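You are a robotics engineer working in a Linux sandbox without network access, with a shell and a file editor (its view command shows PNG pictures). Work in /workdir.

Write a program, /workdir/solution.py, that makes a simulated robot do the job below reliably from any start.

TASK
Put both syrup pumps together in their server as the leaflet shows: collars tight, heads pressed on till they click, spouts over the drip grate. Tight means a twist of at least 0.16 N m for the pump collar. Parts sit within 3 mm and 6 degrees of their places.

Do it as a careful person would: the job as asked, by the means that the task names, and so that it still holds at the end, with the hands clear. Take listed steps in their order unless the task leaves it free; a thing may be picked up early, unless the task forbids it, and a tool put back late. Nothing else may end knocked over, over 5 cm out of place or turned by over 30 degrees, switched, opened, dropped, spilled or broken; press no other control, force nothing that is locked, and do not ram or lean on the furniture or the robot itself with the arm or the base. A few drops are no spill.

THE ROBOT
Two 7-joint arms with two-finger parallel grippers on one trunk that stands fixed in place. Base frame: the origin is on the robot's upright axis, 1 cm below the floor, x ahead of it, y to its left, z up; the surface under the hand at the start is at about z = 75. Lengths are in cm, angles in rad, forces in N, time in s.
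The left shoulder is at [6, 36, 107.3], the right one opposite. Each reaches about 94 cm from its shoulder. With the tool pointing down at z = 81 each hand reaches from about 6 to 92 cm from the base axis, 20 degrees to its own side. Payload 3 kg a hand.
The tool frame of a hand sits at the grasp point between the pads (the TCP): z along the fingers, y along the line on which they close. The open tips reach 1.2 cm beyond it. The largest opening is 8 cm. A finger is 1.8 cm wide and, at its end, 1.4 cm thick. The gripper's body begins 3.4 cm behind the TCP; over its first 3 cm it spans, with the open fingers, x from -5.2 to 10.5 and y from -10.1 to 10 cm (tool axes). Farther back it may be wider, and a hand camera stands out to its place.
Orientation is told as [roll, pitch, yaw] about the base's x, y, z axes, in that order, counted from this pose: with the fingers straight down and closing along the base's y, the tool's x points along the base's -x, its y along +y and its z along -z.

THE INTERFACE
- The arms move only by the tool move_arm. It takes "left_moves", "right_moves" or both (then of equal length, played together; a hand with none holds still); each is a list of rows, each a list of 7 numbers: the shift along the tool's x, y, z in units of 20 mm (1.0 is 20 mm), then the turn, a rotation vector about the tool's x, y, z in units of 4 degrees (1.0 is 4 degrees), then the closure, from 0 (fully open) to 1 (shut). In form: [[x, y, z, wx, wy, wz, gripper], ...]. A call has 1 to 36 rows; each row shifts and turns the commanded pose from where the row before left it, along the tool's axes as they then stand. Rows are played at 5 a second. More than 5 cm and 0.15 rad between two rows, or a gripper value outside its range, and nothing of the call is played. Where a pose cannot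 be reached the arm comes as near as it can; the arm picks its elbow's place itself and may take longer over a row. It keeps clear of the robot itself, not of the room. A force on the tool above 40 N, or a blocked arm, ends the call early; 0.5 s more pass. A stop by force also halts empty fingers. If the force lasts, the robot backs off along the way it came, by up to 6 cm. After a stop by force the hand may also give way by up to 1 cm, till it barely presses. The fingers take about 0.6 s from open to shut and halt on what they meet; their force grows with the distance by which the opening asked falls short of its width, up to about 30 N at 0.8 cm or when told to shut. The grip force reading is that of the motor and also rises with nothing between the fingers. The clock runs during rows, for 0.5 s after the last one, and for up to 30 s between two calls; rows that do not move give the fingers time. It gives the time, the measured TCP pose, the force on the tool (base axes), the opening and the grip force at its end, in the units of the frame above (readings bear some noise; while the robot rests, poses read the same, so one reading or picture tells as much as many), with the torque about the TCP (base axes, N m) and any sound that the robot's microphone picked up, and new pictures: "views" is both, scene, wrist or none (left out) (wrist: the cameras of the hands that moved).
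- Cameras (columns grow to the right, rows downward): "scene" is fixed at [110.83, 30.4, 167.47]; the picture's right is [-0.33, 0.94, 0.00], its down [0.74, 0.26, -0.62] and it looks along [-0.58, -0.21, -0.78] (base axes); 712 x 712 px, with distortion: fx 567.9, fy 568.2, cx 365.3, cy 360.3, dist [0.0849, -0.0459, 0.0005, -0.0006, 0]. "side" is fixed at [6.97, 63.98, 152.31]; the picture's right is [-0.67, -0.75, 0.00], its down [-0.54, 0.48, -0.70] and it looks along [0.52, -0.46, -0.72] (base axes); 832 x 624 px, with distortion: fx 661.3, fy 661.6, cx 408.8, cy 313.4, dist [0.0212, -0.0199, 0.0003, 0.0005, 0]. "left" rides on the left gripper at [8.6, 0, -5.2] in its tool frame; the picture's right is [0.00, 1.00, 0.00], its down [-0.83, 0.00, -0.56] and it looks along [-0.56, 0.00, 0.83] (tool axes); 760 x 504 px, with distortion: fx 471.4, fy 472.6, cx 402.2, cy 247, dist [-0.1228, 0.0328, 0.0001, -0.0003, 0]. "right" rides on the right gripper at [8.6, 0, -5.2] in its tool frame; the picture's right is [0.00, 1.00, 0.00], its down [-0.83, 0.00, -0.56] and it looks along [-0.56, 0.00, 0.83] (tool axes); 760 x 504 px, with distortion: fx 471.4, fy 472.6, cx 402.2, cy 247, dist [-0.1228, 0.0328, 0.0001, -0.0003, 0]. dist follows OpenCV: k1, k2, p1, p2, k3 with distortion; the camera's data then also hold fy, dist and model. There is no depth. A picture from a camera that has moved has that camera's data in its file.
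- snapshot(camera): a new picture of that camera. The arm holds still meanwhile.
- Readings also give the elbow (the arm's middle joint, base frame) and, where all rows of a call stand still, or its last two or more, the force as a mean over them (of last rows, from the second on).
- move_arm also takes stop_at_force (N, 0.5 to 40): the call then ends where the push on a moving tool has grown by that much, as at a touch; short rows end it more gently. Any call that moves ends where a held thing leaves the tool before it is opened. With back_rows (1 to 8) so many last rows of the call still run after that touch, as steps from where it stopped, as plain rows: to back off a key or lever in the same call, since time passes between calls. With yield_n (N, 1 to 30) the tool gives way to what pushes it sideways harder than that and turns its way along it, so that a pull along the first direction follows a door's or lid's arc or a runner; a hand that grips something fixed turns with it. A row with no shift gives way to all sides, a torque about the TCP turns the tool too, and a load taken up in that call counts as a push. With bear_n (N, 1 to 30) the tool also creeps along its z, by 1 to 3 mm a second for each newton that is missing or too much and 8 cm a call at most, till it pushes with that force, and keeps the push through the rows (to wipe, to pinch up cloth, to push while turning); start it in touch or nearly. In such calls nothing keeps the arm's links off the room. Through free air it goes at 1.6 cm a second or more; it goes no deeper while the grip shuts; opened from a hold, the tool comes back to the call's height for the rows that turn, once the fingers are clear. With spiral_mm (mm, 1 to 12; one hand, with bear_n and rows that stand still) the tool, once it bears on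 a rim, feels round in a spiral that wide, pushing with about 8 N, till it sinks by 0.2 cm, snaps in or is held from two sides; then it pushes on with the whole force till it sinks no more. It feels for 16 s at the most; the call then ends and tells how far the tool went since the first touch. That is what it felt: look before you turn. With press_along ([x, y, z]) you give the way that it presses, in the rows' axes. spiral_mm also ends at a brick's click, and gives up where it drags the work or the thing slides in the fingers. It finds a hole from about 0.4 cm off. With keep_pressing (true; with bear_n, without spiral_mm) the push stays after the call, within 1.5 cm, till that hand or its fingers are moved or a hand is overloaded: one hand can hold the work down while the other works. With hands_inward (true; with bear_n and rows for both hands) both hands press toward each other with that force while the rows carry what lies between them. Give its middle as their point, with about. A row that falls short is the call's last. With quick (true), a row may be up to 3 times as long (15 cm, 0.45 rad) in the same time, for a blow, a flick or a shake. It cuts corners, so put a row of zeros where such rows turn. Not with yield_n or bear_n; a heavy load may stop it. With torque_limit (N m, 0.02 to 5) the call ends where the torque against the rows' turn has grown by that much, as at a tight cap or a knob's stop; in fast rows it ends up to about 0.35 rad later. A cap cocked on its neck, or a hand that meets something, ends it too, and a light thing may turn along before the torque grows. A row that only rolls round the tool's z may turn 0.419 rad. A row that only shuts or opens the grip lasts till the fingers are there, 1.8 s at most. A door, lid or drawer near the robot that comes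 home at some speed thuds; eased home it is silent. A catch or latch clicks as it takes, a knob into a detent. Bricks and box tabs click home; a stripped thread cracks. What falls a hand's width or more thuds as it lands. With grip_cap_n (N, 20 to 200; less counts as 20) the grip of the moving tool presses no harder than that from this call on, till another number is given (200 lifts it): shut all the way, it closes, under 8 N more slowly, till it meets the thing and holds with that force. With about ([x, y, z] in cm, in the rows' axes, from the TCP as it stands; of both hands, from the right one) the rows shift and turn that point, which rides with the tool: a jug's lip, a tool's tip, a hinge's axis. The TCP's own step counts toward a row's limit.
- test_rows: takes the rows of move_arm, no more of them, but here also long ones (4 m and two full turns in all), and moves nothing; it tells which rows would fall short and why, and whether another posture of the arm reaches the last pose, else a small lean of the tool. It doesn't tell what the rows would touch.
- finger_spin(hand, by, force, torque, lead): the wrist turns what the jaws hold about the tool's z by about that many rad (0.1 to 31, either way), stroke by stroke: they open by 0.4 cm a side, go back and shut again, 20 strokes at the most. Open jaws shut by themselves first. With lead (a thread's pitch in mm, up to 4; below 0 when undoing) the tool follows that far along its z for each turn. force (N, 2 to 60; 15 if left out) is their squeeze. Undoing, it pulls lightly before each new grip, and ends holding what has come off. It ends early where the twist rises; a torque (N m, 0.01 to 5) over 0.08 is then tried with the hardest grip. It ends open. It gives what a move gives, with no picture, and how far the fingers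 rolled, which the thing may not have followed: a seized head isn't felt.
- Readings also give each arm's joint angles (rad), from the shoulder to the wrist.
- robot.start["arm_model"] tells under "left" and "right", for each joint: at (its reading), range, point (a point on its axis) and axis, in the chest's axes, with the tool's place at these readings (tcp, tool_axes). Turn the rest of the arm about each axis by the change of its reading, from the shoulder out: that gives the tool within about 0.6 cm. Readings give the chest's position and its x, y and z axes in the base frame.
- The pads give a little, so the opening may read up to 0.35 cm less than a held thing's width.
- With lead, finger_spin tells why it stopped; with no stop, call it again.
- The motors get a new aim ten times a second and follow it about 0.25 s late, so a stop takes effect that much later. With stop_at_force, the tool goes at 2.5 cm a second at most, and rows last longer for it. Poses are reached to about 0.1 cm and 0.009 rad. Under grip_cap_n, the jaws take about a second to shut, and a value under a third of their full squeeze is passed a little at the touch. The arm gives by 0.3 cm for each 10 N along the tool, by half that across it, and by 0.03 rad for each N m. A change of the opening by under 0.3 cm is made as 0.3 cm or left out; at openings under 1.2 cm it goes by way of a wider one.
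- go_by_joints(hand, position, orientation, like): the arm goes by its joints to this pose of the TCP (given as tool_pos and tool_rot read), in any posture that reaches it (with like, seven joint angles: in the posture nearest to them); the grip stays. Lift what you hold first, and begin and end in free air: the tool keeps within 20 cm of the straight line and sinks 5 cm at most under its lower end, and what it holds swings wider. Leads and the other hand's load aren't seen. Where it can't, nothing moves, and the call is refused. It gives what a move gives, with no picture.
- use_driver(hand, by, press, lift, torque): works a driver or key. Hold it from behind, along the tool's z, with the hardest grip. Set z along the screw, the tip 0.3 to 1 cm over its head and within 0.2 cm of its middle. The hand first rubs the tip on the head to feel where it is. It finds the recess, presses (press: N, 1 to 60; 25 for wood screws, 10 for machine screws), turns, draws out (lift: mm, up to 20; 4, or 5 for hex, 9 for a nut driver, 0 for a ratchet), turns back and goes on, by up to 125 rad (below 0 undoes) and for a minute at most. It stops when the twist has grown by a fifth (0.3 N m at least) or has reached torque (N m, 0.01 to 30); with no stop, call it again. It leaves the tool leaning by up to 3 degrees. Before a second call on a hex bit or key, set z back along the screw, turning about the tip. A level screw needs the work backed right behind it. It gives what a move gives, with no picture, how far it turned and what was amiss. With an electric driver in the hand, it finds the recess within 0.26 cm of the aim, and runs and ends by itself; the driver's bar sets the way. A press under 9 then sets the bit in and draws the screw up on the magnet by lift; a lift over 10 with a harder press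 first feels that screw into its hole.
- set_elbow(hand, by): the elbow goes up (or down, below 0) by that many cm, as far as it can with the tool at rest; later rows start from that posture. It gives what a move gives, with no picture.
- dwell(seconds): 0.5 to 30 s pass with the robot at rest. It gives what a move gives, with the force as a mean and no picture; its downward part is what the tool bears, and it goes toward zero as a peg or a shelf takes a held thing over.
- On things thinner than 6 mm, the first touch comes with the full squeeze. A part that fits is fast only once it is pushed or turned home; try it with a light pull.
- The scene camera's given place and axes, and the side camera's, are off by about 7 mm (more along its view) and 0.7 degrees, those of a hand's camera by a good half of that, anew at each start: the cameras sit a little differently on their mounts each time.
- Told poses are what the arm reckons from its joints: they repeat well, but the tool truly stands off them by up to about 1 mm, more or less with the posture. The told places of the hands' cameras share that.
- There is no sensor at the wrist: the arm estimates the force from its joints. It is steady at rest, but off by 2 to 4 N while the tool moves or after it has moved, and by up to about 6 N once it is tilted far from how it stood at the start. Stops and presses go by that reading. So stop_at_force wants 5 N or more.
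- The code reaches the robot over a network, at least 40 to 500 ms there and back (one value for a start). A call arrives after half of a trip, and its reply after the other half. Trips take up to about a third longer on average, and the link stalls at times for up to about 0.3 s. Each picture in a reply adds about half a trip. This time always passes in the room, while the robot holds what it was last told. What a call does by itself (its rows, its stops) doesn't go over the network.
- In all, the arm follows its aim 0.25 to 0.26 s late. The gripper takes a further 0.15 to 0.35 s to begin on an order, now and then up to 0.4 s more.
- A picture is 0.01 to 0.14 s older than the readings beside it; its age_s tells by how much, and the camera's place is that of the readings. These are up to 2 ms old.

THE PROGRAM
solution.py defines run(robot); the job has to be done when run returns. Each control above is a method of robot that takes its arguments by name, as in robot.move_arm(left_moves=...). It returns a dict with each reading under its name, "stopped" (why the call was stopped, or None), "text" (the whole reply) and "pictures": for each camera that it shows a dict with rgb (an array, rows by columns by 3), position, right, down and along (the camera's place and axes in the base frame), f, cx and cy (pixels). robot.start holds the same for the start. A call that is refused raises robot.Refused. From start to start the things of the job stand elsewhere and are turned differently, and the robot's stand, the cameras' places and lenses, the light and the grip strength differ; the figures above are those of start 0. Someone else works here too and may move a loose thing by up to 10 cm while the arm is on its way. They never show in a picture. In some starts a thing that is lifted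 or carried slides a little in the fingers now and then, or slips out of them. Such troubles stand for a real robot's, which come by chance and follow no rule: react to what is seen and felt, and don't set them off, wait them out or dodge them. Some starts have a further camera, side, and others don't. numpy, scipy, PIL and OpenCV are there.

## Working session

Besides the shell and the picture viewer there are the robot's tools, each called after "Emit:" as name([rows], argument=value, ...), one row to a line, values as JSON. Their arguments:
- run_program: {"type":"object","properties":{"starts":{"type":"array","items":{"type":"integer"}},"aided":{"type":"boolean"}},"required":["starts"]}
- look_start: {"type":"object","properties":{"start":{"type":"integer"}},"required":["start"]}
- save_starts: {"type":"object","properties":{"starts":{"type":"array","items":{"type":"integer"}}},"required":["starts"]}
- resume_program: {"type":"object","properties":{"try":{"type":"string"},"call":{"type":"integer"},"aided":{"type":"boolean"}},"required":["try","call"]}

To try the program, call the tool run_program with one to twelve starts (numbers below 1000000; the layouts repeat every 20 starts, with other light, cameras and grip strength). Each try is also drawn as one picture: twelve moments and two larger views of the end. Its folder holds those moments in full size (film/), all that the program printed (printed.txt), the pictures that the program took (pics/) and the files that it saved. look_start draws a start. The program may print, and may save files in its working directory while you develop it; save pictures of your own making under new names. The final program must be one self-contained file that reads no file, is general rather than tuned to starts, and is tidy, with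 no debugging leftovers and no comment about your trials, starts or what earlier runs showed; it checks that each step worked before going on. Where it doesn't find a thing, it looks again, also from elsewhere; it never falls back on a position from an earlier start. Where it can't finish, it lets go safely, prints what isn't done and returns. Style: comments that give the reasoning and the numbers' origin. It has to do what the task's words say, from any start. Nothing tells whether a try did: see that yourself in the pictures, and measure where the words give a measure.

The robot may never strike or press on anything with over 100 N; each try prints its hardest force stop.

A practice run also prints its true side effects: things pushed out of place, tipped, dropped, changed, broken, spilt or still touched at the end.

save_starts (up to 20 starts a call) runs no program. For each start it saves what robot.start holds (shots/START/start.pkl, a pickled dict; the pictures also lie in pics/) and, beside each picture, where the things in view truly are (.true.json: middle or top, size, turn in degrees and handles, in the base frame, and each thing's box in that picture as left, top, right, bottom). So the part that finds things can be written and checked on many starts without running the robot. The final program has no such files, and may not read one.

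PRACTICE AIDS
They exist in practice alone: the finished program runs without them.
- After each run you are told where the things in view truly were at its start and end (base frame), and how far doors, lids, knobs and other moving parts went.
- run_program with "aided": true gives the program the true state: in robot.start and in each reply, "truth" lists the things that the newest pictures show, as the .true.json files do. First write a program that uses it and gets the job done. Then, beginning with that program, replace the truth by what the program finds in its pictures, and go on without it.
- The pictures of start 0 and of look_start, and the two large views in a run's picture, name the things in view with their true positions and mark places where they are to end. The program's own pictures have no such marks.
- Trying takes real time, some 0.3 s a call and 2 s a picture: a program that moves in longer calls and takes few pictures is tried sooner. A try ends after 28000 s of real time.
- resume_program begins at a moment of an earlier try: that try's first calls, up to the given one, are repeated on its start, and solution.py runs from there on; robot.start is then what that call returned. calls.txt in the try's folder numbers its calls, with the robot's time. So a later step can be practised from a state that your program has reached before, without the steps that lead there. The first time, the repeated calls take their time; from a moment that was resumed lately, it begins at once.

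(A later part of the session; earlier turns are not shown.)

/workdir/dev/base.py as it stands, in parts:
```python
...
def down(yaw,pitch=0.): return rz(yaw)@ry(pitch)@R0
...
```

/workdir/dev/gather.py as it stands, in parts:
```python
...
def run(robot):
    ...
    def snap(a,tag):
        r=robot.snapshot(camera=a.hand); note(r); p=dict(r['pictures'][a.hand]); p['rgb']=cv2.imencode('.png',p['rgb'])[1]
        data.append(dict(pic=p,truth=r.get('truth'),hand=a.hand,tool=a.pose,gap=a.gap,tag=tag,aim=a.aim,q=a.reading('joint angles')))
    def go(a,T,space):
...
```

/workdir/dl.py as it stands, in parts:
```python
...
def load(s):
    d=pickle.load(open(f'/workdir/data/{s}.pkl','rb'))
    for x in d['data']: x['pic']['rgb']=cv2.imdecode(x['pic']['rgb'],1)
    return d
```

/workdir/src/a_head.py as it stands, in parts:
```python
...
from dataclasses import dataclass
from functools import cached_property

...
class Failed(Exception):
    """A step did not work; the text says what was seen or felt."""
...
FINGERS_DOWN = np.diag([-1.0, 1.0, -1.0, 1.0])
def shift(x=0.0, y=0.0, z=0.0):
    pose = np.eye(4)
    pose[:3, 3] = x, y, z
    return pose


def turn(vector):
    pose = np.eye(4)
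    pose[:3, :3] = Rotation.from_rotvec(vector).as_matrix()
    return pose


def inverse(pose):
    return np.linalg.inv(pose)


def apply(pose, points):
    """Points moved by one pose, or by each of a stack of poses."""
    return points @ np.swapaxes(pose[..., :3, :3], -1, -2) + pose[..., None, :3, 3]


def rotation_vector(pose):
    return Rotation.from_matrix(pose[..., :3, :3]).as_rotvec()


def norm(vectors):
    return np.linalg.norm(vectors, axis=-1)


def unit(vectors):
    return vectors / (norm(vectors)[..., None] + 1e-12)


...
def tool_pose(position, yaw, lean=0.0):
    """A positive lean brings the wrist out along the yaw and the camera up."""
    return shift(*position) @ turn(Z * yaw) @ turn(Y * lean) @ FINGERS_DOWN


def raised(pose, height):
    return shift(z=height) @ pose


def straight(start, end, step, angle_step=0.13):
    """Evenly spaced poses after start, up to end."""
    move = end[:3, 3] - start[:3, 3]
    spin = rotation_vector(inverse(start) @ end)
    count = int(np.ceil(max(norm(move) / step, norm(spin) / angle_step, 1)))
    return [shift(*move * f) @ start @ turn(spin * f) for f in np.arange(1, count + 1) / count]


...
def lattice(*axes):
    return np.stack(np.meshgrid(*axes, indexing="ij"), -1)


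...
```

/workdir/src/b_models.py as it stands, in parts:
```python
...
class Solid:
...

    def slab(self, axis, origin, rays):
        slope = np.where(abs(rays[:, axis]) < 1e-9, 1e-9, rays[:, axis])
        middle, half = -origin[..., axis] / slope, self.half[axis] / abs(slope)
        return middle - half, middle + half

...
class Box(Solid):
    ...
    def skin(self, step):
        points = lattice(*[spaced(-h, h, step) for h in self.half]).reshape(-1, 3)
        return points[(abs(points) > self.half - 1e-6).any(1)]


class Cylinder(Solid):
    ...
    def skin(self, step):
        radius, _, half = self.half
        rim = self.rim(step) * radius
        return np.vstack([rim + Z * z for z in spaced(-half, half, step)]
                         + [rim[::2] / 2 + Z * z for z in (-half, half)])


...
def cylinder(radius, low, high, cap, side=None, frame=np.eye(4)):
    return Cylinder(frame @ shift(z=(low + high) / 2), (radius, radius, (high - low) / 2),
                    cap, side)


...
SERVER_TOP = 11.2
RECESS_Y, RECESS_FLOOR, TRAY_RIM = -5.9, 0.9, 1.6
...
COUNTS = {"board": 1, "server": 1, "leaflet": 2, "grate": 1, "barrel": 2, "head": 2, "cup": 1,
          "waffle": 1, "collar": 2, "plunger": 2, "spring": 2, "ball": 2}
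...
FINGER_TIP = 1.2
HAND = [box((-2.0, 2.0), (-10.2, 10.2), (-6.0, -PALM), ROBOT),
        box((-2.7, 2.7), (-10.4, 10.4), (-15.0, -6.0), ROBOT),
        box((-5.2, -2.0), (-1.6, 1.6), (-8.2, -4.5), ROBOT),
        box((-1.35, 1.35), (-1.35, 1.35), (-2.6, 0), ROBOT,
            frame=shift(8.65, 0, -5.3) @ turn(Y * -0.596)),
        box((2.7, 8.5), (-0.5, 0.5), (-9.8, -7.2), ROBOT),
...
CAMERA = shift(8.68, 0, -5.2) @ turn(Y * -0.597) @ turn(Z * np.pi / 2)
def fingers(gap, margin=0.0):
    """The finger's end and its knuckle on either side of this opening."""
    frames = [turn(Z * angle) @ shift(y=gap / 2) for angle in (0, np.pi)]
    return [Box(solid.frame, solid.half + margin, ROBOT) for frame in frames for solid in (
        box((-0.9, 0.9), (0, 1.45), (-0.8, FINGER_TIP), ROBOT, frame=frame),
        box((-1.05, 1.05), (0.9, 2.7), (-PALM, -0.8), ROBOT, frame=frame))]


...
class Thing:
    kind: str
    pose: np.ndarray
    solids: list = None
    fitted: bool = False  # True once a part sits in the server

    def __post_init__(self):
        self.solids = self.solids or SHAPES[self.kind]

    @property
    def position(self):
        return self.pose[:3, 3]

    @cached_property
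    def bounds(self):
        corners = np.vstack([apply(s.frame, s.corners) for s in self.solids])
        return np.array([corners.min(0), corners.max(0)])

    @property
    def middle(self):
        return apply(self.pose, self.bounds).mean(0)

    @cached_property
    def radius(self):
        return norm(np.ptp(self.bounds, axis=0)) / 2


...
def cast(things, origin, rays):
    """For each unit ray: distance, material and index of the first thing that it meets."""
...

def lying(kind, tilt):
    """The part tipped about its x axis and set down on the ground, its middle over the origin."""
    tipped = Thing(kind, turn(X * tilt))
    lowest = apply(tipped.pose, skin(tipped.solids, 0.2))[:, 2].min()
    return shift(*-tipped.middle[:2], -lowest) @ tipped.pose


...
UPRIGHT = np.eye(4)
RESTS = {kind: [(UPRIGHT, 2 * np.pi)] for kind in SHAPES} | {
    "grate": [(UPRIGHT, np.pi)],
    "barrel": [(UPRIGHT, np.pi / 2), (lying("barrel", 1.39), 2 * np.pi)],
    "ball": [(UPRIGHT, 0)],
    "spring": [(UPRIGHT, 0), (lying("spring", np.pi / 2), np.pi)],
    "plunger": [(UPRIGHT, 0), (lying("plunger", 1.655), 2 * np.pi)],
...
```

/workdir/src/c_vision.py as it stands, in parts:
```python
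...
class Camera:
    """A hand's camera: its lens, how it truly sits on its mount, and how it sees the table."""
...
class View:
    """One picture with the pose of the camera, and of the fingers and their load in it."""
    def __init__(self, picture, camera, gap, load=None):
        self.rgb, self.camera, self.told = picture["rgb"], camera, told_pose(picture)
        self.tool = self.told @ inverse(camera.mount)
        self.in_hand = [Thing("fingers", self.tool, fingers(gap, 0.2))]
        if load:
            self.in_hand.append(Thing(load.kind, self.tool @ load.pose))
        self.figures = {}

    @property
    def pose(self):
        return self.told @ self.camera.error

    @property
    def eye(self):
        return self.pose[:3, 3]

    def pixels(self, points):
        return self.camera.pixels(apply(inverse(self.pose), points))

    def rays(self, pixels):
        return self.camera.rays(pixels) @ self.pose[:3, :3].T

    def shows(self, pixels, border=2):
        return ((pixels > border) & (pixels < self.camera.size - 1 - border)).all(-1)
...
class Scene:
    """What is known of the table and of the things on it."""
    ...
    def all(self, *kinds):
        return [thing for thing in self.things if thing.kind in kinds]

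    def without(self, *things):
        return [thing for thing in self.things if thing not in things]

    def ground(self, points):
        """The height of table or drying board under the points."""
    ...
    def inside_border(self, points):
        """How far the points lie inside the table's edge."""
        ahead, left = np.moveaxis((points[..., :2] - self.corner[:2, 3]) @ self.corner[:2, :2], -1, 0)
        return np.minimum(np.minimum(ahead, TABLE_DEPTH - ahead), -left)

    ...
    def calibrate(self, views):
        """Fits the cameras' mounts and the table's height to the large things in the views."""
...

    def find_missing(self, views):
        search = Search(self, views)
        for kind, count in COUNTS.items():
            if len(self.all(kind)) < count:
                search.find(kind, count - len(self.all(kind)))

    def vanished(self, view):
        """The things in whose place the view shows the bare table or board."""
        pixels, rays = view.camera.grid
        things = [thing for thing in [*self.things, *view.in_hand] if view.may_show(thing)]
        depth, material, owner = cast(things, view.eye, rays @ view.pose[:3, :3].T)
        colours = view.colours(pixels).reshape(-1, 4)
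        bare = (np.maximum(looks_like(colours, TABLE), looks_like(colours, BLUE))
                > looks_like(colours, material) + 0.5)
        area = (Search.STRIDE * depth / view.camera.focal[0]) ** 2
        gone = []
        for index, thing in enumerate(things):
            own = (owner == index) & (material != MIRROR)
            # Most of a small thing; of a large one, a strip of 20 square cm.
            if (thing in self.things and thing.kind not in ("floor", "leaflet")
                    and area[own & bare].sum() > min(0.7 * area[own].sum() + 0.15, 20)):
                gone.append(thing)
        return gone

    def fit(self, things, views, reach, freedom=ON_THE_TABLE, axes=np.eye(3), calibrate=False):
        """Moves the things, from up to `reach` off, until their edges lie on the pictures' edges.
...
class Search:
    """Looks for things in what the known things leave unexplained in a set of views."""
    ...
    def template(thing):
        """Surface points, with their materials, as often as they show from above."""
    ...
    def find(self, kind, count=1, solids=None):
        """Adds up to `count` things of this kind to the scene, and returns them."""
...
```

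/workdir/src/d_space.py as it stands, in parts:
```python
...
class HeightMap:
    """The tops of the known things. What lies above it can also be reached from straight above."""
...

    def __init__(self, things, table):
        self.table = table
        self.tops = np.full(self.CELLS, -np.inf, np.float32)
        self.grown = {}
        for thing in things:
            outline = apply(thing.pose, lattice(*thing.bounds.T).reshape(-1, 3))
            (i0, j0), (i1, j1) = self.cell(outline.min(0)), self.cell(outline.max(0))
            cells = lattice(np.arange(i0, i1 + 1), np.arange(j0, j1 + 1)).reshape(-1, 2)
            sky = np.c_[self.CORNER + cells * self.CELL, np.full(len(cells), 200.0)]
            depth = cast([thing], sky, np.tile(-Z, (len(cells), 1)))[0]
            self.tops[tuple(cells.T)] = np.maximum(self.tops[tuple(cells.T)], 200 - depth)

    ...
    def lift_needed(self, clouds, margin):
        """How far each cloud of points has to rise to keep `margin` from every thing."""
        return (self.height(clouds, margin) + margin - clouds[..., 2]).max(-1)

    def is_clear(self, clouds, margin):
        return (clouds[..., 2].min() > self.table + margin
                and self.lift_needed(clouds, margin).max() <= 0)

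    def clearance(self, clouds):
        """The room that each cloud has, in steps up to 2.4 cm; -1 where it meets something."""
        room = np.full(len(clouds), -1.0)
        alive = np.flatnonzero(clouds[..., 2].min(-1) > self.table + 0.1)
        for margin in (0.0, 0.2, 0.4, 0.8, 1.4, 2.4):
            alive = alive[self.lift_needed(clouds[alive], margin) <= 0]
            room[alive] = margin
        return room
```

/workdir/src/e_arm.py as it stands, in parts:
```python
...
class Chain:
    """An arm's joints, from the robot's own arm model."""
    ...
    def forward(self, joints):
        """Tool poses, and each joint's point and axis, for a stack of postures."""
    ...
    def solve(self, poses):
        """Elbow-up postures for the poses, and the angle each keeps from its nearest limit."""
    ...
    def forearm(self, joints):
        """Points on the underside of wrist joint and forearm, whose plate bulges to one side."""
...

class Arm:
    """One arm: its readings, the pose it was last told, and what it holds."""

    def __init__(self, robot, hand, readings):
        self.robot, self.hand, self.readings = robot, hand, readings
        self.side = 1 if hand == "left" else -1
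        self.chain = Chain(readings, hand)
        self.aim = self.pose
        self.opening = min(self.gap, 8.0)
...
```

```bash
cd /workdir && python3 - <<'E'
p='src/c_vision.py'; s=open(p).read()
s=s.replace('min(0.7 * area[own].sum() + 0.15, 20)','min(0.6 * area[own].sum() + 0.25, 20)')
s=s.replace('''    def without(self, *things):''','''    @property
    def server(self):
        return self.all("server")[0]

    def with_contents(self, thing):
        return [thing] + [part for part in self.things if part.fitted and thing.kind == "server"]

    def without(self, *things):''')
s=s.replace('''    def find_missing(self, views):
        search = Search(self, views)
        for kind, count in COUNTS.items():
            if len(self.all(kind)) < count:
                search.find(kind, count - len(self.all(kind)))
''','''    def missing(self):
        return [kind for kind, count in COUNTS.items() if len(self.all(kind)) < count]

    def find_missing(self, views):
        search = Search(self, views)
        for kind in self.missing():
            search.find(kind, COUNTS[kind] - len(self.all(kind)))

    def find_again(self, thing, views, *area):
        """Searches the views for a thing that has left its place; True if it is found."""
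        group, back = self.with_contents(thing), inverse(thing.pose)
        solids = [solid.moved(back @ part.pose) for part in group for solid in part.solids]
        self.things = self.without(*group)
        found = Search(self, views, *area).find(thing.kind, 1, solids)
        self.things = self.without(*found) + group
        for whole, part in itertools.product(found, group):
            part.pose = whole.pose @ back @ part.pose
        return bool(found)

    def refine(self, thing, views, reach=0.8):
        """Fits a thing on the table, which takes its contents along; returns the support."""
        back = inverse(thing.pose)
        support = self.fit([thing], views, reach)
        for part in self.with_contents(thing)[1:]:
            part.pose = thing.pose @ back @ part.pose
        return support
''')
open(p,'w').write(s)
p='src/b_models.py'; s=open(p).read()
s=s.replace('''    def slab(self, axis, origin, rays):''','''    def moved(self, pose):
        return type(self)(pose @ self.frame, self.half, self.cap, self.side)

    def slab(self, axis, origin, rays):''').replace('owner\n\n\n\n\ndef lying','owner\n\n\ndef lying')
s=s.replace('fitted: bool = False  # True once a part sits in the server','fitted: tuple = None  # once a part sits in the server: its place there')
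open(p,'w').write(s)
p='src/a_head.py'; s=open(p).read()
s=s.replace('from functools import cached_property','from functools import cache, cached_property')
s=s.replace('''def norm(vectors):''','''def angle_between(first, second):
    return norm(rotation_vector(inverse(first) @ second))


def heading(pose):
    return np.arctan2(pose[1, 0], pose[0, 0])


def norm(vectors):''')
open(p,'w').write(s)
p='src/e_arm.py'; s=open(p).read()
s=s[:s.index('class Arm:')]+'''@cache
def hand_skin(step):
    return np.vstack([skin(HAND[:-1], step), skin(HAND[-1:], 2 * step)])


# The force reading is off by up to 4 N in motion, so a touch has to be firmer than that.
TOUCH = 7


class Arm:
    """One arm: its readings, the pose it was last told, its camera and what it holds."""

    def __init__(self, robot, hand, readings):
        self.robot, self.hand, self.readings = robot, hand, readings
        self.side = 1 if hand == "left" else -1
        self.chain = Chain(readings, hand)
        self.camera = Camera(self.picture(), self.pose)
        self.aim = self.pose
        self.opening = min(self.gap, 8.0)
        self.load = None  # the held part, with its pose in the tool's frame
        self.heard = ""

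    def reading(self, name):
        return np.array(self.readings[f"{self.hand}_{name}"], float)

    @property
    def pose(self):
        spin = Rotation.from_euler("xyz", self.reading("tool_rot")).as_rotvec()
        return shift(*self.reading("tool_pos")) @ turn(spin) @ FINGERS_DOWN

    @property
    def gap(self):
        return float(self.reading("finger_gap"))

    def picture(self):
        return self.robot.snapshot(camera=self.hand)["pictures"][self.hand]

    def view(self):
        return View(self.picture(), self.camera, self.gap, self.load)

    def holds(self, kind):
        """The pads give, so the opening reads up to 0.35 cm less than the part's width."""
        return -0.45 < self.gap - PARTS[kind].width < 0.3

    def command(self, control, aim, **arguments):
        """Makes one call that should end at the aim; returns why it didn't, or None."""
        try:
            reply = control(**arguments)
        except self.robot.Refused as refusal:
            return f"the robot refused ({refusal})"
        self.readings.update(reply)
        self.heard += str(reply.get("heard") or "")
        # Under its largest loads the arm gives by 1 cm and 0.03 rad.
        short = norm((aim - self.pose)[:3, 3]) > 1.2 or angle_between(aim, self.pose) > 0.04
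        trouble = reply["stopped"] or ("the arm fell short" if short else None)
        self.aim = self.pose if trouble else aim
        if self.load and not self.holds(self.load.kind):
            raise Failed(f"the {self.load.kind} is no longer between the fingers")
        return trouble

    def play(self, poses, **options):
        """Runs through the poses; returns why the arm stopped early, or None."""
        for first in range(0, len(poses), 36):
            chunk = poses[first:first + 36]
            steps = inverse(np.array([self.aim, *chunk[:-1]])) @ np.array(chunk)
            rows = np.c_[steps[:, :3, 3] / 2, np.degrees(rotation_vector(steps)) / 4,
                         np.full(len(steps), 1 - self.opening / 8)]
            options[f"{self.hand}_moves"] = rows.tolist()
            if trouble := self.command(self.robot.move_arm, chunk[-1], **options):
                return trouble
        return None

    def move(self, goal, step=3.0):
        """Goes straight to the goal through free air."""
        self.aim = self.pose
        if trouble := self.play(straight(self.aim, goal, step)):
            raise Failed(trouble)

    def feel(self, goal, step=0.2, force=TOUCH):
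        """Goes toward the goal until it meets something; returns the way that is left.

        The stop acts 0.25 s late: at 0.2 cm a row that is 0.25 cm, or 8 N more.
        """
        self.play(straight(self.aim, goal, step), stop_at_force=force)
        return norm((goal - self.pose)[:3, 3])

    def set_opening(self, opening, **options):
        self.opening = opening
        self.play([self.aim] * 2, **options)

    def let_go(self):
        self.load = None
        self.set_opening(min(self.gap + SPARE_OPENING, 8.0))

    def body(self, poses):
        """Coarse points on hand, fingers and load."""
        points = [hand_skin(1.8), skin(fingers(max(self.gap, self.opening)), 0.9)]
        if self.load:
            points.append(apply(self.load.pose, skin(self.load.solids, 1.8)))
        return apply(poses, np.vstack(points))

    def plan_swings(self, goal, space):
        """The clear ways by the joints from above here to above the goal, lowest first:
        the lift at the start and the postures at both ends."""
        lifts = np.arange(0.0, 40, 2)
        ends = []
        for pose in (self.aim, goal):
            poses = np.array([raised(pose, lift) for lift in lifts])
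            joints, slack = self.chain.solve(poses)
            usable = (slack > 0) & (space.lift_needed(self.body(poses), 2.4) <= 0)
            ends.append(list(zip(lifts[usable], joints[usable])))
        for (lift, first), (_, last) in sorted(itertools.product(*ends),
                                               key=lambda pair: pair[0][0] + pair[1][0]):
            joints = np.linspace(first, last, 3 + int(abs(last - first).max() / 0.05))
            if (space.is_clear(self.body(self.chain.forward(joints)[0]), 2.0)
                    and space.is_clear(self.chain.forearm(joints), 0.4)):
                yield lift, first, last

    def take_posture(self, joints):
        pose = self.chain.forward(joints[None])[0][0]
        angles = Rotation.from_matrix((pose @ FINGERS_DOWN)[:3, :3]).as_euler("xyz")
        if trouble := self.command(self.robot.go_by_joints, pose, hand=self.hand,
                                   position=pose[:3, 3].tolist(), orientation=angles.tolist(),
                                   like=joints.tolist()):
            raise Failed(trouble)

    def travel(self, goal, space):
        """Straight up, across and straight down. The way across goes by the joints, because
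        over long rows the elbow drifts into postures that run into the joints' limits."""
        swing = next(self.plan_swings(goal, space), None)
        if swing is None:
            raise Failed("the arm finds no clear way")
        lift, first, last = swing
        if lift:
            self.move(raised(self.aim, lift))
        # Steps of 1 rad at most keep the tool within the 20 cm that go_by_joints allows.
        for joints in np.linspace(first, last, 2 + int(abs(last - first)[:4].max()))[1:]:
            self.take_posture(joints)
        if norm((goal - self.aim)[:3, 3]) > 0.5:
            self.move(goal)


'''
open(p,'w').write(s)
E
cat > src/f_bench.py <<'E'
# ------------------------------------------------------- getting about, looking

def looking(target, distance, yaw, lean):
    """The tool's pose that has the target this far in front of the hand's camera."""
    camera = tool_pose((0, 0, 0), yaw, lean) @ CAMERA
    return tool_pose(target - camera[:3, 3] - camera[:3, 2] * distance, yaw, lean)


def lean_of(poses):
    return np.arccos(np.clip(-poses[..., 2, 2], -1, 1))


# Camera place, yaw and lean for the left hand; the right hand mirrors them. Together they
# show every spot within reach from at least three sides.
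SURVEY = (((58, 60, 116), -1.57, 0), ((56, 38, 122), -1.57, 0.6), ((56, 10, 122), -1.57, 0.6),
          ((30, 8, 118), -1.2, 0.45), ((28, 32, 118), -0.25, 0.15), ((55, 26, 118), 0, 0),
          ((48, 2, 116), 1.3, 0))
YAWS = np.arange(24) * np.pi / 12
# The share of its edges that a thing has to show to count as seen.
SEEN = 0.33


class Bench:
    """The robot at its table: moves one arm at a time and keeps the scene up to date."""

    def __init__(self, robot):
        readings = dict(robot.start)
        self.arms = [Arm(robot, hand, readings) for hand in ("left", "right")]
        self.scene = Scene()
        self.parked = set()
        self.doubted = []  # things that were not seen where the scene has them

    def space(self, *ignored, ceiling=None):
        """The height map of the arms' feet and all things but the ignored ones."""
        fixed = [cylinder(12, 0, 100, ROBOT, frame=shift(*arm.chain.shoulder[:2]))
                 for arm in self.arms]
        things = [Thing("robot", UPRIGHT, [solid]) for solid in fixed]
        things += [thing for thing in self.scene.without(*ignored) if thing.kind != "floor"]
        return HeightMap(things, self.scene.table, ceiling)

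    @property
    def ceiling(self):
        """The height that the hands travel over: that of the tallest part, since any of them
        may have been moved. Before the first look it is that of the leaflet."""
        if not self.scene.things:
            return self.scene.table + 27
        return max(apply(thing.pose, thing.bounds)[:, 2].max()
                   for thing in self.scene.things if thing.kind != "leaflet")

    def park(self, arm):
        if arm not in self.parked:
            arm.travel(tool_pose((22, 72 * arm.side, 112), 0.4 * arm.side),
                       self.space(ceiling=self.ceiling))
            self.parked.add(arm)

    def travel(self, arm, goal):
        for other in self.arms:
            if other is not arm:
                self.park(other)
        self.parked.discard(arm)
        arm.travel(goal, self.space(ceiling=self.ceiling))

    def rate(self, arm, poses, opening, space, hanging=FINGER_TIP):
        """How much room joints, hand and fingers have in each pose, from 0 to 3; -inf where the
        hand, with something `hanging` that far below it, can't come down to it from above."""
        above = poses.copy()
        above[:, 2, 3] = np.maximum(poses[:, 2, 3], self.ceiling + hanging + 5)
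        joints, slack = arm.chain.solve(poses)
        slack = np.minimum(slack, arm.chain.solve(above)[1])
        scores, able = np.full(len(poses), -np.inf), slack > 0.08
        if able.any():
            hand = np.minimum(space.clearance(apply(poses[able], hand_skin(0.9)), 0.6),
                              space.clearance(arm.chain.forearm(joints[able]), 0.6))
            tips = space.clearance(apply(poses[able], skin(fingers(opening), 0.45)), 0.1)
            room = np.minimum([slack[able] / 0.4, hand / 1.4, tips / 0.8], 1).sum(0)
            scores[able] = np.where((hand >= 0.4) & (tips >= 0), room, -np.inf)
        return scores

    def look(self, arm):
        """Takes a picture and makes sure that nothing in it has left its place."""
        view = arm.view()
        self.doubt(*self.scene.vanished(view))
        return view

    def doubt(self, *things):
        if things:
            self.doubted += [self.scene.server if thing.fitted else thing for thing in things]
            raise Failed(f"the {things[0].kind} is not seen where it was")

    def face(self, arms, thing, distance, used_eyes=()):
        """Brings a camera to where it sees the thing freely and from a new side; returns the arm."""
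        target = thing.middle
        poses = np.array([looking(target, distance + extra, yaw, lean) for extra in (0, 8)
                          for lean in (0, 0.3, 0.6, -0.3) for yaw in YAWS])
        eyes = (poses @ CAMERA)[:, :3, 3]
        points = apply(thing.pose, Search.template(Thing(thing.kind, UPRIGHT))[0][:20])
        sights = (points - eyes[:, None]).reshape(-1, 3)
        depth = cast(self.scene.without(*self.scene.with_contents(thing)),
                     np.repeat(eyes, len(points), 0), unit(sights))[0]
        merit = (4 * (depth > norm(sights)).reshape(len(eyes), -1).mean(1)
                 - 0.5 * lean_of(poses) - 0.02 * norm(eyes - target))
        for eye in used_eyes:
            merit += 3 * np.minimum(norm(unit(eyes - target) - unit(eye - target)), 0.75)
        space, options = self.space(ceiling=self.ceiling), []
        for arm in arms:
            joints, slack = arm.chain.solve(poses)
            usable = (slack > 0.1) & (space.lift_needed(arm.body(poses), 2.4) <= 0)
            usable &= space.lift_needed(arm.chain.forearm(joints), 2.4) <= 0
            if arm.load:  # should it slip, it is to land on the table
                usable &= self.scene.inside_border(poses[:, :3, 3]) > 3
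            way = abs(joints - arm.reading("joint angles")).max(1)
            scores = merit + 3 * np.minimum(slack, 0.3) - 0.2 * way
            options += [(scores[k], arm, poses[k]) for k in np.flatnonzero(usable)]
        if not options:
            raise Failed(f"no camera can be brought to the {thing.kind}")
        _, arm, pose = max(options, key=lambda option: option[0])
        self.travel(arm, pose)
        return arm

    def look_around(self, arms, thing, distance, count):
        views = []
        for _ in range(count):
            arms = [self.face(arms, thing, distance, [view.eye for view in views])]
            views.append(arms[0].view())
        return views

    def survey(self, offset=0):
        """Pictures of the whole table, from places moved by the offset."""
        views = []
        for arm in self.arms:
            for eye, yaw, lean in SURVEY:
                eye = (eye + offset * np.array([1, -1, -0.5])) * (1, arm.side, 1)
                self.travel(arm, looking(eye, 0, (yaw + offset / 20) * arm.side, lean))
                views.append(arm.view())
        return views

    def find_everything(self):
        views = self.survey()
        self.scene.calibrate(views)
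        for offset in (4, -4):
            if set(self.scene.missing()) & {"server", *PARTS}:
                self.scene.find_missing(self.survey(offset))
        for kind in set(self.scene.missing()) & {"server", *PARTS}:
            raise Failed(f"a {kind} is nowhere to be seen")

    def settle_doubts(self):
        """Finds each doubted thing again: near its old place, else on the whole table."""
        while self.doubted:
            # Large things first, since small ones may stand on them or behind them.
            thing = max(self.doubted, key=lambda thing: thing.radius)
            busy = [arm for arm in self.arms if arm.load]
            views = self.look_around(busy or self.arms, thing, 32 + thing.radius, 3)
            # It may have been moved by 10 cm, and a dropped part may roll a little farther.
            found = self.scene.find_again(thing, views, thing.position[:2], (16, 16))
            if not found and not busy:
                found = self.scene.find_again(thing, self.survey())
            if not found and thing.kind in ("server", *PARTS):
                raise Failed(f"the {thing.kind} is nowhere to be seen")
            if not found:
                self.scene.things.remove(thing)
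            self.doubted = [other for other in self.doubted if other is not thing]


E
cat > src/g_handling.py <<'E'
# ------------------------------------------------------------------- handling

@dataclass
class Part:
    """How a kind of part is handled. Heights are those of its underside over the table."""
    width: float  # between the pads
    tips: float  # from its underside up to the fingertips
    hover: float  # where it is lined up, about 1 cm over the first thing it will meet
    release: float  # where it is let go
    seat: float  # where it ends


NECK_TOP, STEM_TOP = 13.35, 18.55
PARTS = {
    "grate": Part(5.6, 0.4, 4.0, 1.45, RECESS_FLOOR),
    # It is held by its neck and hangs by its lid on the server's top.
    "barrel": Part(3.4, 10.1, SERVER_TOP + 1.2, 1.75, 1.75),
    # Ball and spring are let go with the fingertips just over the neck and slide down the bore.
    "ball": Part(1.6, 0.2, NECK_TOP + 1.2, NECK_TOP + 0.1, 3.0),
    "spring": Part(2.24, 2.4, NECK_TOP + 0.9, NECK_TOP - 2.1, 5.2),
    "plunger": Part(1.4, 6.6, NECK_TOP + 0.9, 9.75, 9.75),
    # The collar is let go on the stem just before the stem's top would meet the palm.
    "collar": Part(4.6, 0.4, STEM_TOP + 0.9, 13.8, 11.7),
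    "head": Part(3.4, 0.6, STEM_TOP + 0.9, 17.1, 17.1),
}
# The fingers open this much wider than a part: four times the cameras' error on each side.
SPARE_OPENING = 1.3
# Flat pads fix a part only across themselves: it can slide and tilt along them, or turn on
# its own axis. In the tool's axes:
IN_THE_HAND = (0.5, 0.1, 0.5, 0, 0.2, 0.1)


@cache
def grips(kind):
    """The tool's poses in the frame of the upright part."""
    spots = {"grate": [(x, yaw) for x in (-8, 8) for yaw in (0, np.pi)],
             # The spout has to pass between the fingers.
             "head": [(0, yaw) for yaw in YAWS if abs(np.sin(yaw)) > 0.8],
             }.get(kind, [(0, yaw) for yaw in YAWS])
    poses = np.array([
        tool_pose((x, 0, PARTS[kind].tips + tip_depth(lean)), yaw, lean)
        for lean in (0, 0.2, -0.2, 0.4, -0.4, 0.8, -0.8, 1.15) for x, yaw in spots])
    itself = HeightMap([Thing(kind, shift(50))], -np.inf)
    return poses[itself.clearance(apply(shift(50) @ poses, hand_skin(0.9)), 0) >= 0.8]


def tip_depth(lean):
    """How far the lowest corner of a 1.8 cm wide fingertip lies under the tool's point."""
    return FINGER_TIP * np.cos(lean) + 0.9 * abs(np.sin(lean))


def spun(pose, kind):
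    """The pose in all the turns about its own axis in which the part looks the same."""
    period = RESTS[kind][0][1] or YAWS[1]
    return np.array([pose @ turn(Z * yaw) for yaw in np.arange(0, 2 * np.pi - 1e-6, period)])


class Handling(Bench):
    """Picking parts up, lining them up and putting them down."""

    def pick_poses(self, part):
        """The tool's poses that take the part as it rests, with level jaws clear of the ground."""
        local = grips(part.kind)
        if part.kind == "spring":  # either end may go down
            local = np.vstack([local, shift(z=part.bounds[1, 2]) @ turn(X * np.pi) @ local])
        poses = part.pose @ local
        poses = poses[(abs(poses[:, 2, 1]) < 0.05) & (lean_of(poses) < 0.9)]
        lowest = self.scene.ground(part.middle) + 0.2 + tip_depth(lean_of(poses))
        poses[:, 2, 3] = np.maximum(poses[:, 2, 3], lowest)
        return poses

    @staticmethod
    def holds_for(part, picks):
        """The part's pose in the tool for each pick, with its underside away from the hand."""
        holds = inverse(picks) @ part.pose
        backward = holds[:, 2, 2] > 0
        holds[backward] = holds[backward] @ shift(z=part.bounds[1, 2]) @ turn(X * np.pi)
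        return holds

    def rate_places(self, arm, kind, holds, targets, space):
        """The rating of the tool's pose for each hold (rows) and target (columns)."""
        poses = (targets[None] @ inverse(holds)[:, None]).reshape(-1, 4, 4)
        _, first, back = np.unique((poses + 1e-4).round(2).reshape(-1, 16) + 0.0, axis=0,
                                   return_index=True, return_inverse=True)
        scores = self.rate(arm, poses[first], PARTS[kind].width + SPARE_OPENING, space,
                           PARTS[kind].tips + FINGER_TIP) - lean_of(poses[first])
        return scores[back].reshape(len(holds), len(targets))

    def plan(self, parts, targets, *ignored):
        """The best part, arm and grip to bring one of the parts to one of the targets, or None."""
        best, plan = -np.inf, None
        for part in parts:
            kind, space, picks = part.kind, self.space(part, *ignored), self.pick_poses(part)
            for arm in self.arms if len(picks) else ():
                scores = self.rate(arm, picks, PARTS[kind].width + SPARE_OPENING, space,
                                   PARTS[kind].tips + FINGER_TIP) - lean_of(picks)
                able = np.flatnonzero(np.isfinite(scores))
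                if len(able) == 0:
                    continue
                holds = self.holds_for(part, picks[able])
                scores = scores[able] + self.rate_places(arm, kind, holds, targets, space).max(1)
                if kind == "head":  # a spout that points to the camera can be measured in the hand
                    scores -= 0.5 * holds[:, 0, 1]
                scores -= 0.1 * (arm in self.parked)
                if scores.max() > best:
                    best, plan = scores.max(), (part, arm, picks[able[scores.argmax()]])
        return plan

    def pick(self, part, arm, pose):
        """Looks at the part from the side and from just above the grip, then takes it."""
        opening = PARTS[part.kind].width + SPARE_OPENING
        self.face([arm], part, 26 + part.radius, [(raised(pose, 6) @ CAMERA)[:3, 3]])
        arm.set_opening(opening)
        views = []
        for _ in range(2):
            if views:
                self.travel(arm, raised(pose, 6))
            views.append(self.look(arm))
            before = part.pose
            self.scene.refine(part, views)
            if self.scene.support([part], views[-1:]) < SEEN:
                self.doubt(part)
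            round_part = before[2, 2] > 0.9 and not RESTS[part.kind][0][1]
            if round_part:
                part.pose = shift(*part.position - before[:3, 3]) @ before
            pose = part.pose @ inverse(before) @ pose
        if np.isinf(self.rate(arm, pose[None], opening, self.space(part))[0]):
            raise Failed(f"seen from close by, the grip on the {part.kind} has too little room")
        arm.move(raised(pose, 4))
        if arm.feel(pose, 0.5) > 0.5:
            raise Failed(f"the hand met something on its way to the {part.kind}")
        arm.set_opening(0, grip_cap_n=200)
        if not arm.holds(part.kind):
            self.doubt(part)
        self.scene.things.remove(part)
        hold = self.holds_for(part, arm.pose[None])[0]
        # The jaws have drawn it to their middle.
        arm.load = Thing(part.kind, shift(y=-hold[1, 3]) @ hold)

    def free_spots(self, kind):
        """Upright places on the bare table, away from other things, that both arms reach."""
        spots = lattice(np.arange(30.0, 80, 4), np.arange(-40.0, 44, 4), [self.scene.table])
        spots = spots.reshape(-1, 3)
        edges = np.vstack([apply(thing.pose, skin(thing.solids, 2))[:, :2]
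                           for thing in self.scene.things if thing.kind != "floor"])
        room = np.minimum(norm(spots[:, None, :2] - edges).min(1), self.scene.inside_border(spots))
        reach = np.max([norm((spots - arm.chain.shoulder)[:, :2]) for arm in self.arms], 0)
        merit = np.minimum(room, 13) - 0.5 * np.maximum(reach - 72, 0)
        size = norm(abs(Thing(kind, UPRIGHT).bounds[:, :2]).max(0))
        order = [k for k in np.argsort(-merit) if room[k] > size + 1][:4]
        if not order:
            raise Failed(f"there is no free spot for the {kind}")
        return np.array([shift(*spots[k]) @ turn(Z * yaw) for k in order for yaw in YAWS])

    def carry(self, arm, targets, height):
        """Brings the held part to this height over the handiest target; returns its index."""
        scores = self.rate_places(arm, arm.load.kind, arm.load.pose[None], targets, self.space())[0]
        if np.isinf(scores.max()):
            raise Failed(f"the {arm.load.kind} can't be brought to its place in this grip")
        goals = targets @ inverse(arm.load.pose)
        index = np.argmax(scores - 0.05 * angle_between(arm.aim, goals))
        self.travel(arm, raised(goals[index], height))
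        return index

    def measure_load(self, arm, view):
        """Finds how the part sits in the fingers now, since it may have slid."""
        part = view.in_hand.pop()
        support = self.scene.fit([part], [view], 0.8, IN_THE_HAND, view.tool[:3, :3])
        view.in_hand.append(part)
        arm.load.pose = inverse(view.tool) @ part.pose
        return support

    def put_down(self, arm):
        """Stands the held part on a free spot of the table."""
        kind, targets = arm.load.kind, self.free_spots(arm.load.kind)
        target = targets[self.carry(arm, targets, 5)]
        self.measure_load(arm, arm.view())
        goal = target @ inverse(arm.load.pose)
        arm.move(raised(goal, 1.5))
        arm.feel(raised(goal, -0.2))
        self.scene.things.append(Thing(kind, target))
        arm.let_go()

    def fetch(self, kind, targets):
        """Returns an arm that holds a part of this kind in a grip that suits the targets."""
        for arm in self.arms:
            if arm.load and arm.load.kind == kind:
                return arm
            if arm.load:
                self.put_down(arm)
        loose = [part for part in self.scene.all(*PARTS) if not part.fitted]
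        wanted = [part for part in loose if part.kind == kind]
        if plan := self.plan(wanted, targets):
            self.pick(*plan)
            return plan[1]
        # Either another part is in the way, or this one has to change hands or grips.
        in_the_way = [part for part in loose
                      if part not in wanted and self.plan(wanted, targets, part)]
        for part in in_the_way + wanted:
            if plan := self.plan([part], self.free_spots(part.kind)):
                self.pick(*plan)
                self.put_down(plan[1])
                raise Failed(f"a {part.kind} had to be moved first")
        raise Failed(f"no hand can get at the {kind}")

    def recover(self):
        """After a failure: opens empty fingers, and notes where a lost part should be sought."""
        for arm in self.arms:
            if arm.load and not arm.holds(arm.load.kind):
                lost = Thing(arm.load.kind, shift(*arm.pose[:2, 3], self.scene.table))
                self.scene.things.append(lost)
                self.doubted.append(lost)
                arm.load = None
            if not arm.load and arm.opening == 0:
                arm.let_go()


E
python3 - <<'E'
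p='/workdir/src/d_space.py'; s=open(p).read()
s=s.replace('''    def __init__(self, things, table):
        self.table = table
        self.tops = np.full(self.CELLS, -np.inf, np.float32)''','''    def __init__(self, things, table, ceiling=None):
        self.table = table
        self.tops = np.full(self.CELLS, ceiling or -np.inf, np.float32)''')
s=s.replace('''    def clearance(self, clouds):''','''    def clearance(self, clouds, over_table):''').replace('self.table + 0.1)','self.table + over_table)')
s=s.replace('''        return (clouds[..., 2].min() > self.table + margin
                and self.lift_needed(clouds, margin).max() <= 0)''','''        return self.lift_needed(clouds, margin).max() <= 0''')
open(p,'w').write(s)
p='/workdir/src/c_vision.py'; s=open(p).read()
s=s.replace('''    def vanished(self, view):''','''    def support(self, things, views):
        return self.fit(things, views, 0.3, np.zeros(6))

    def vanished(self, view):''')
open(p,'w').write(s)
E
```

```text
(no output)
```

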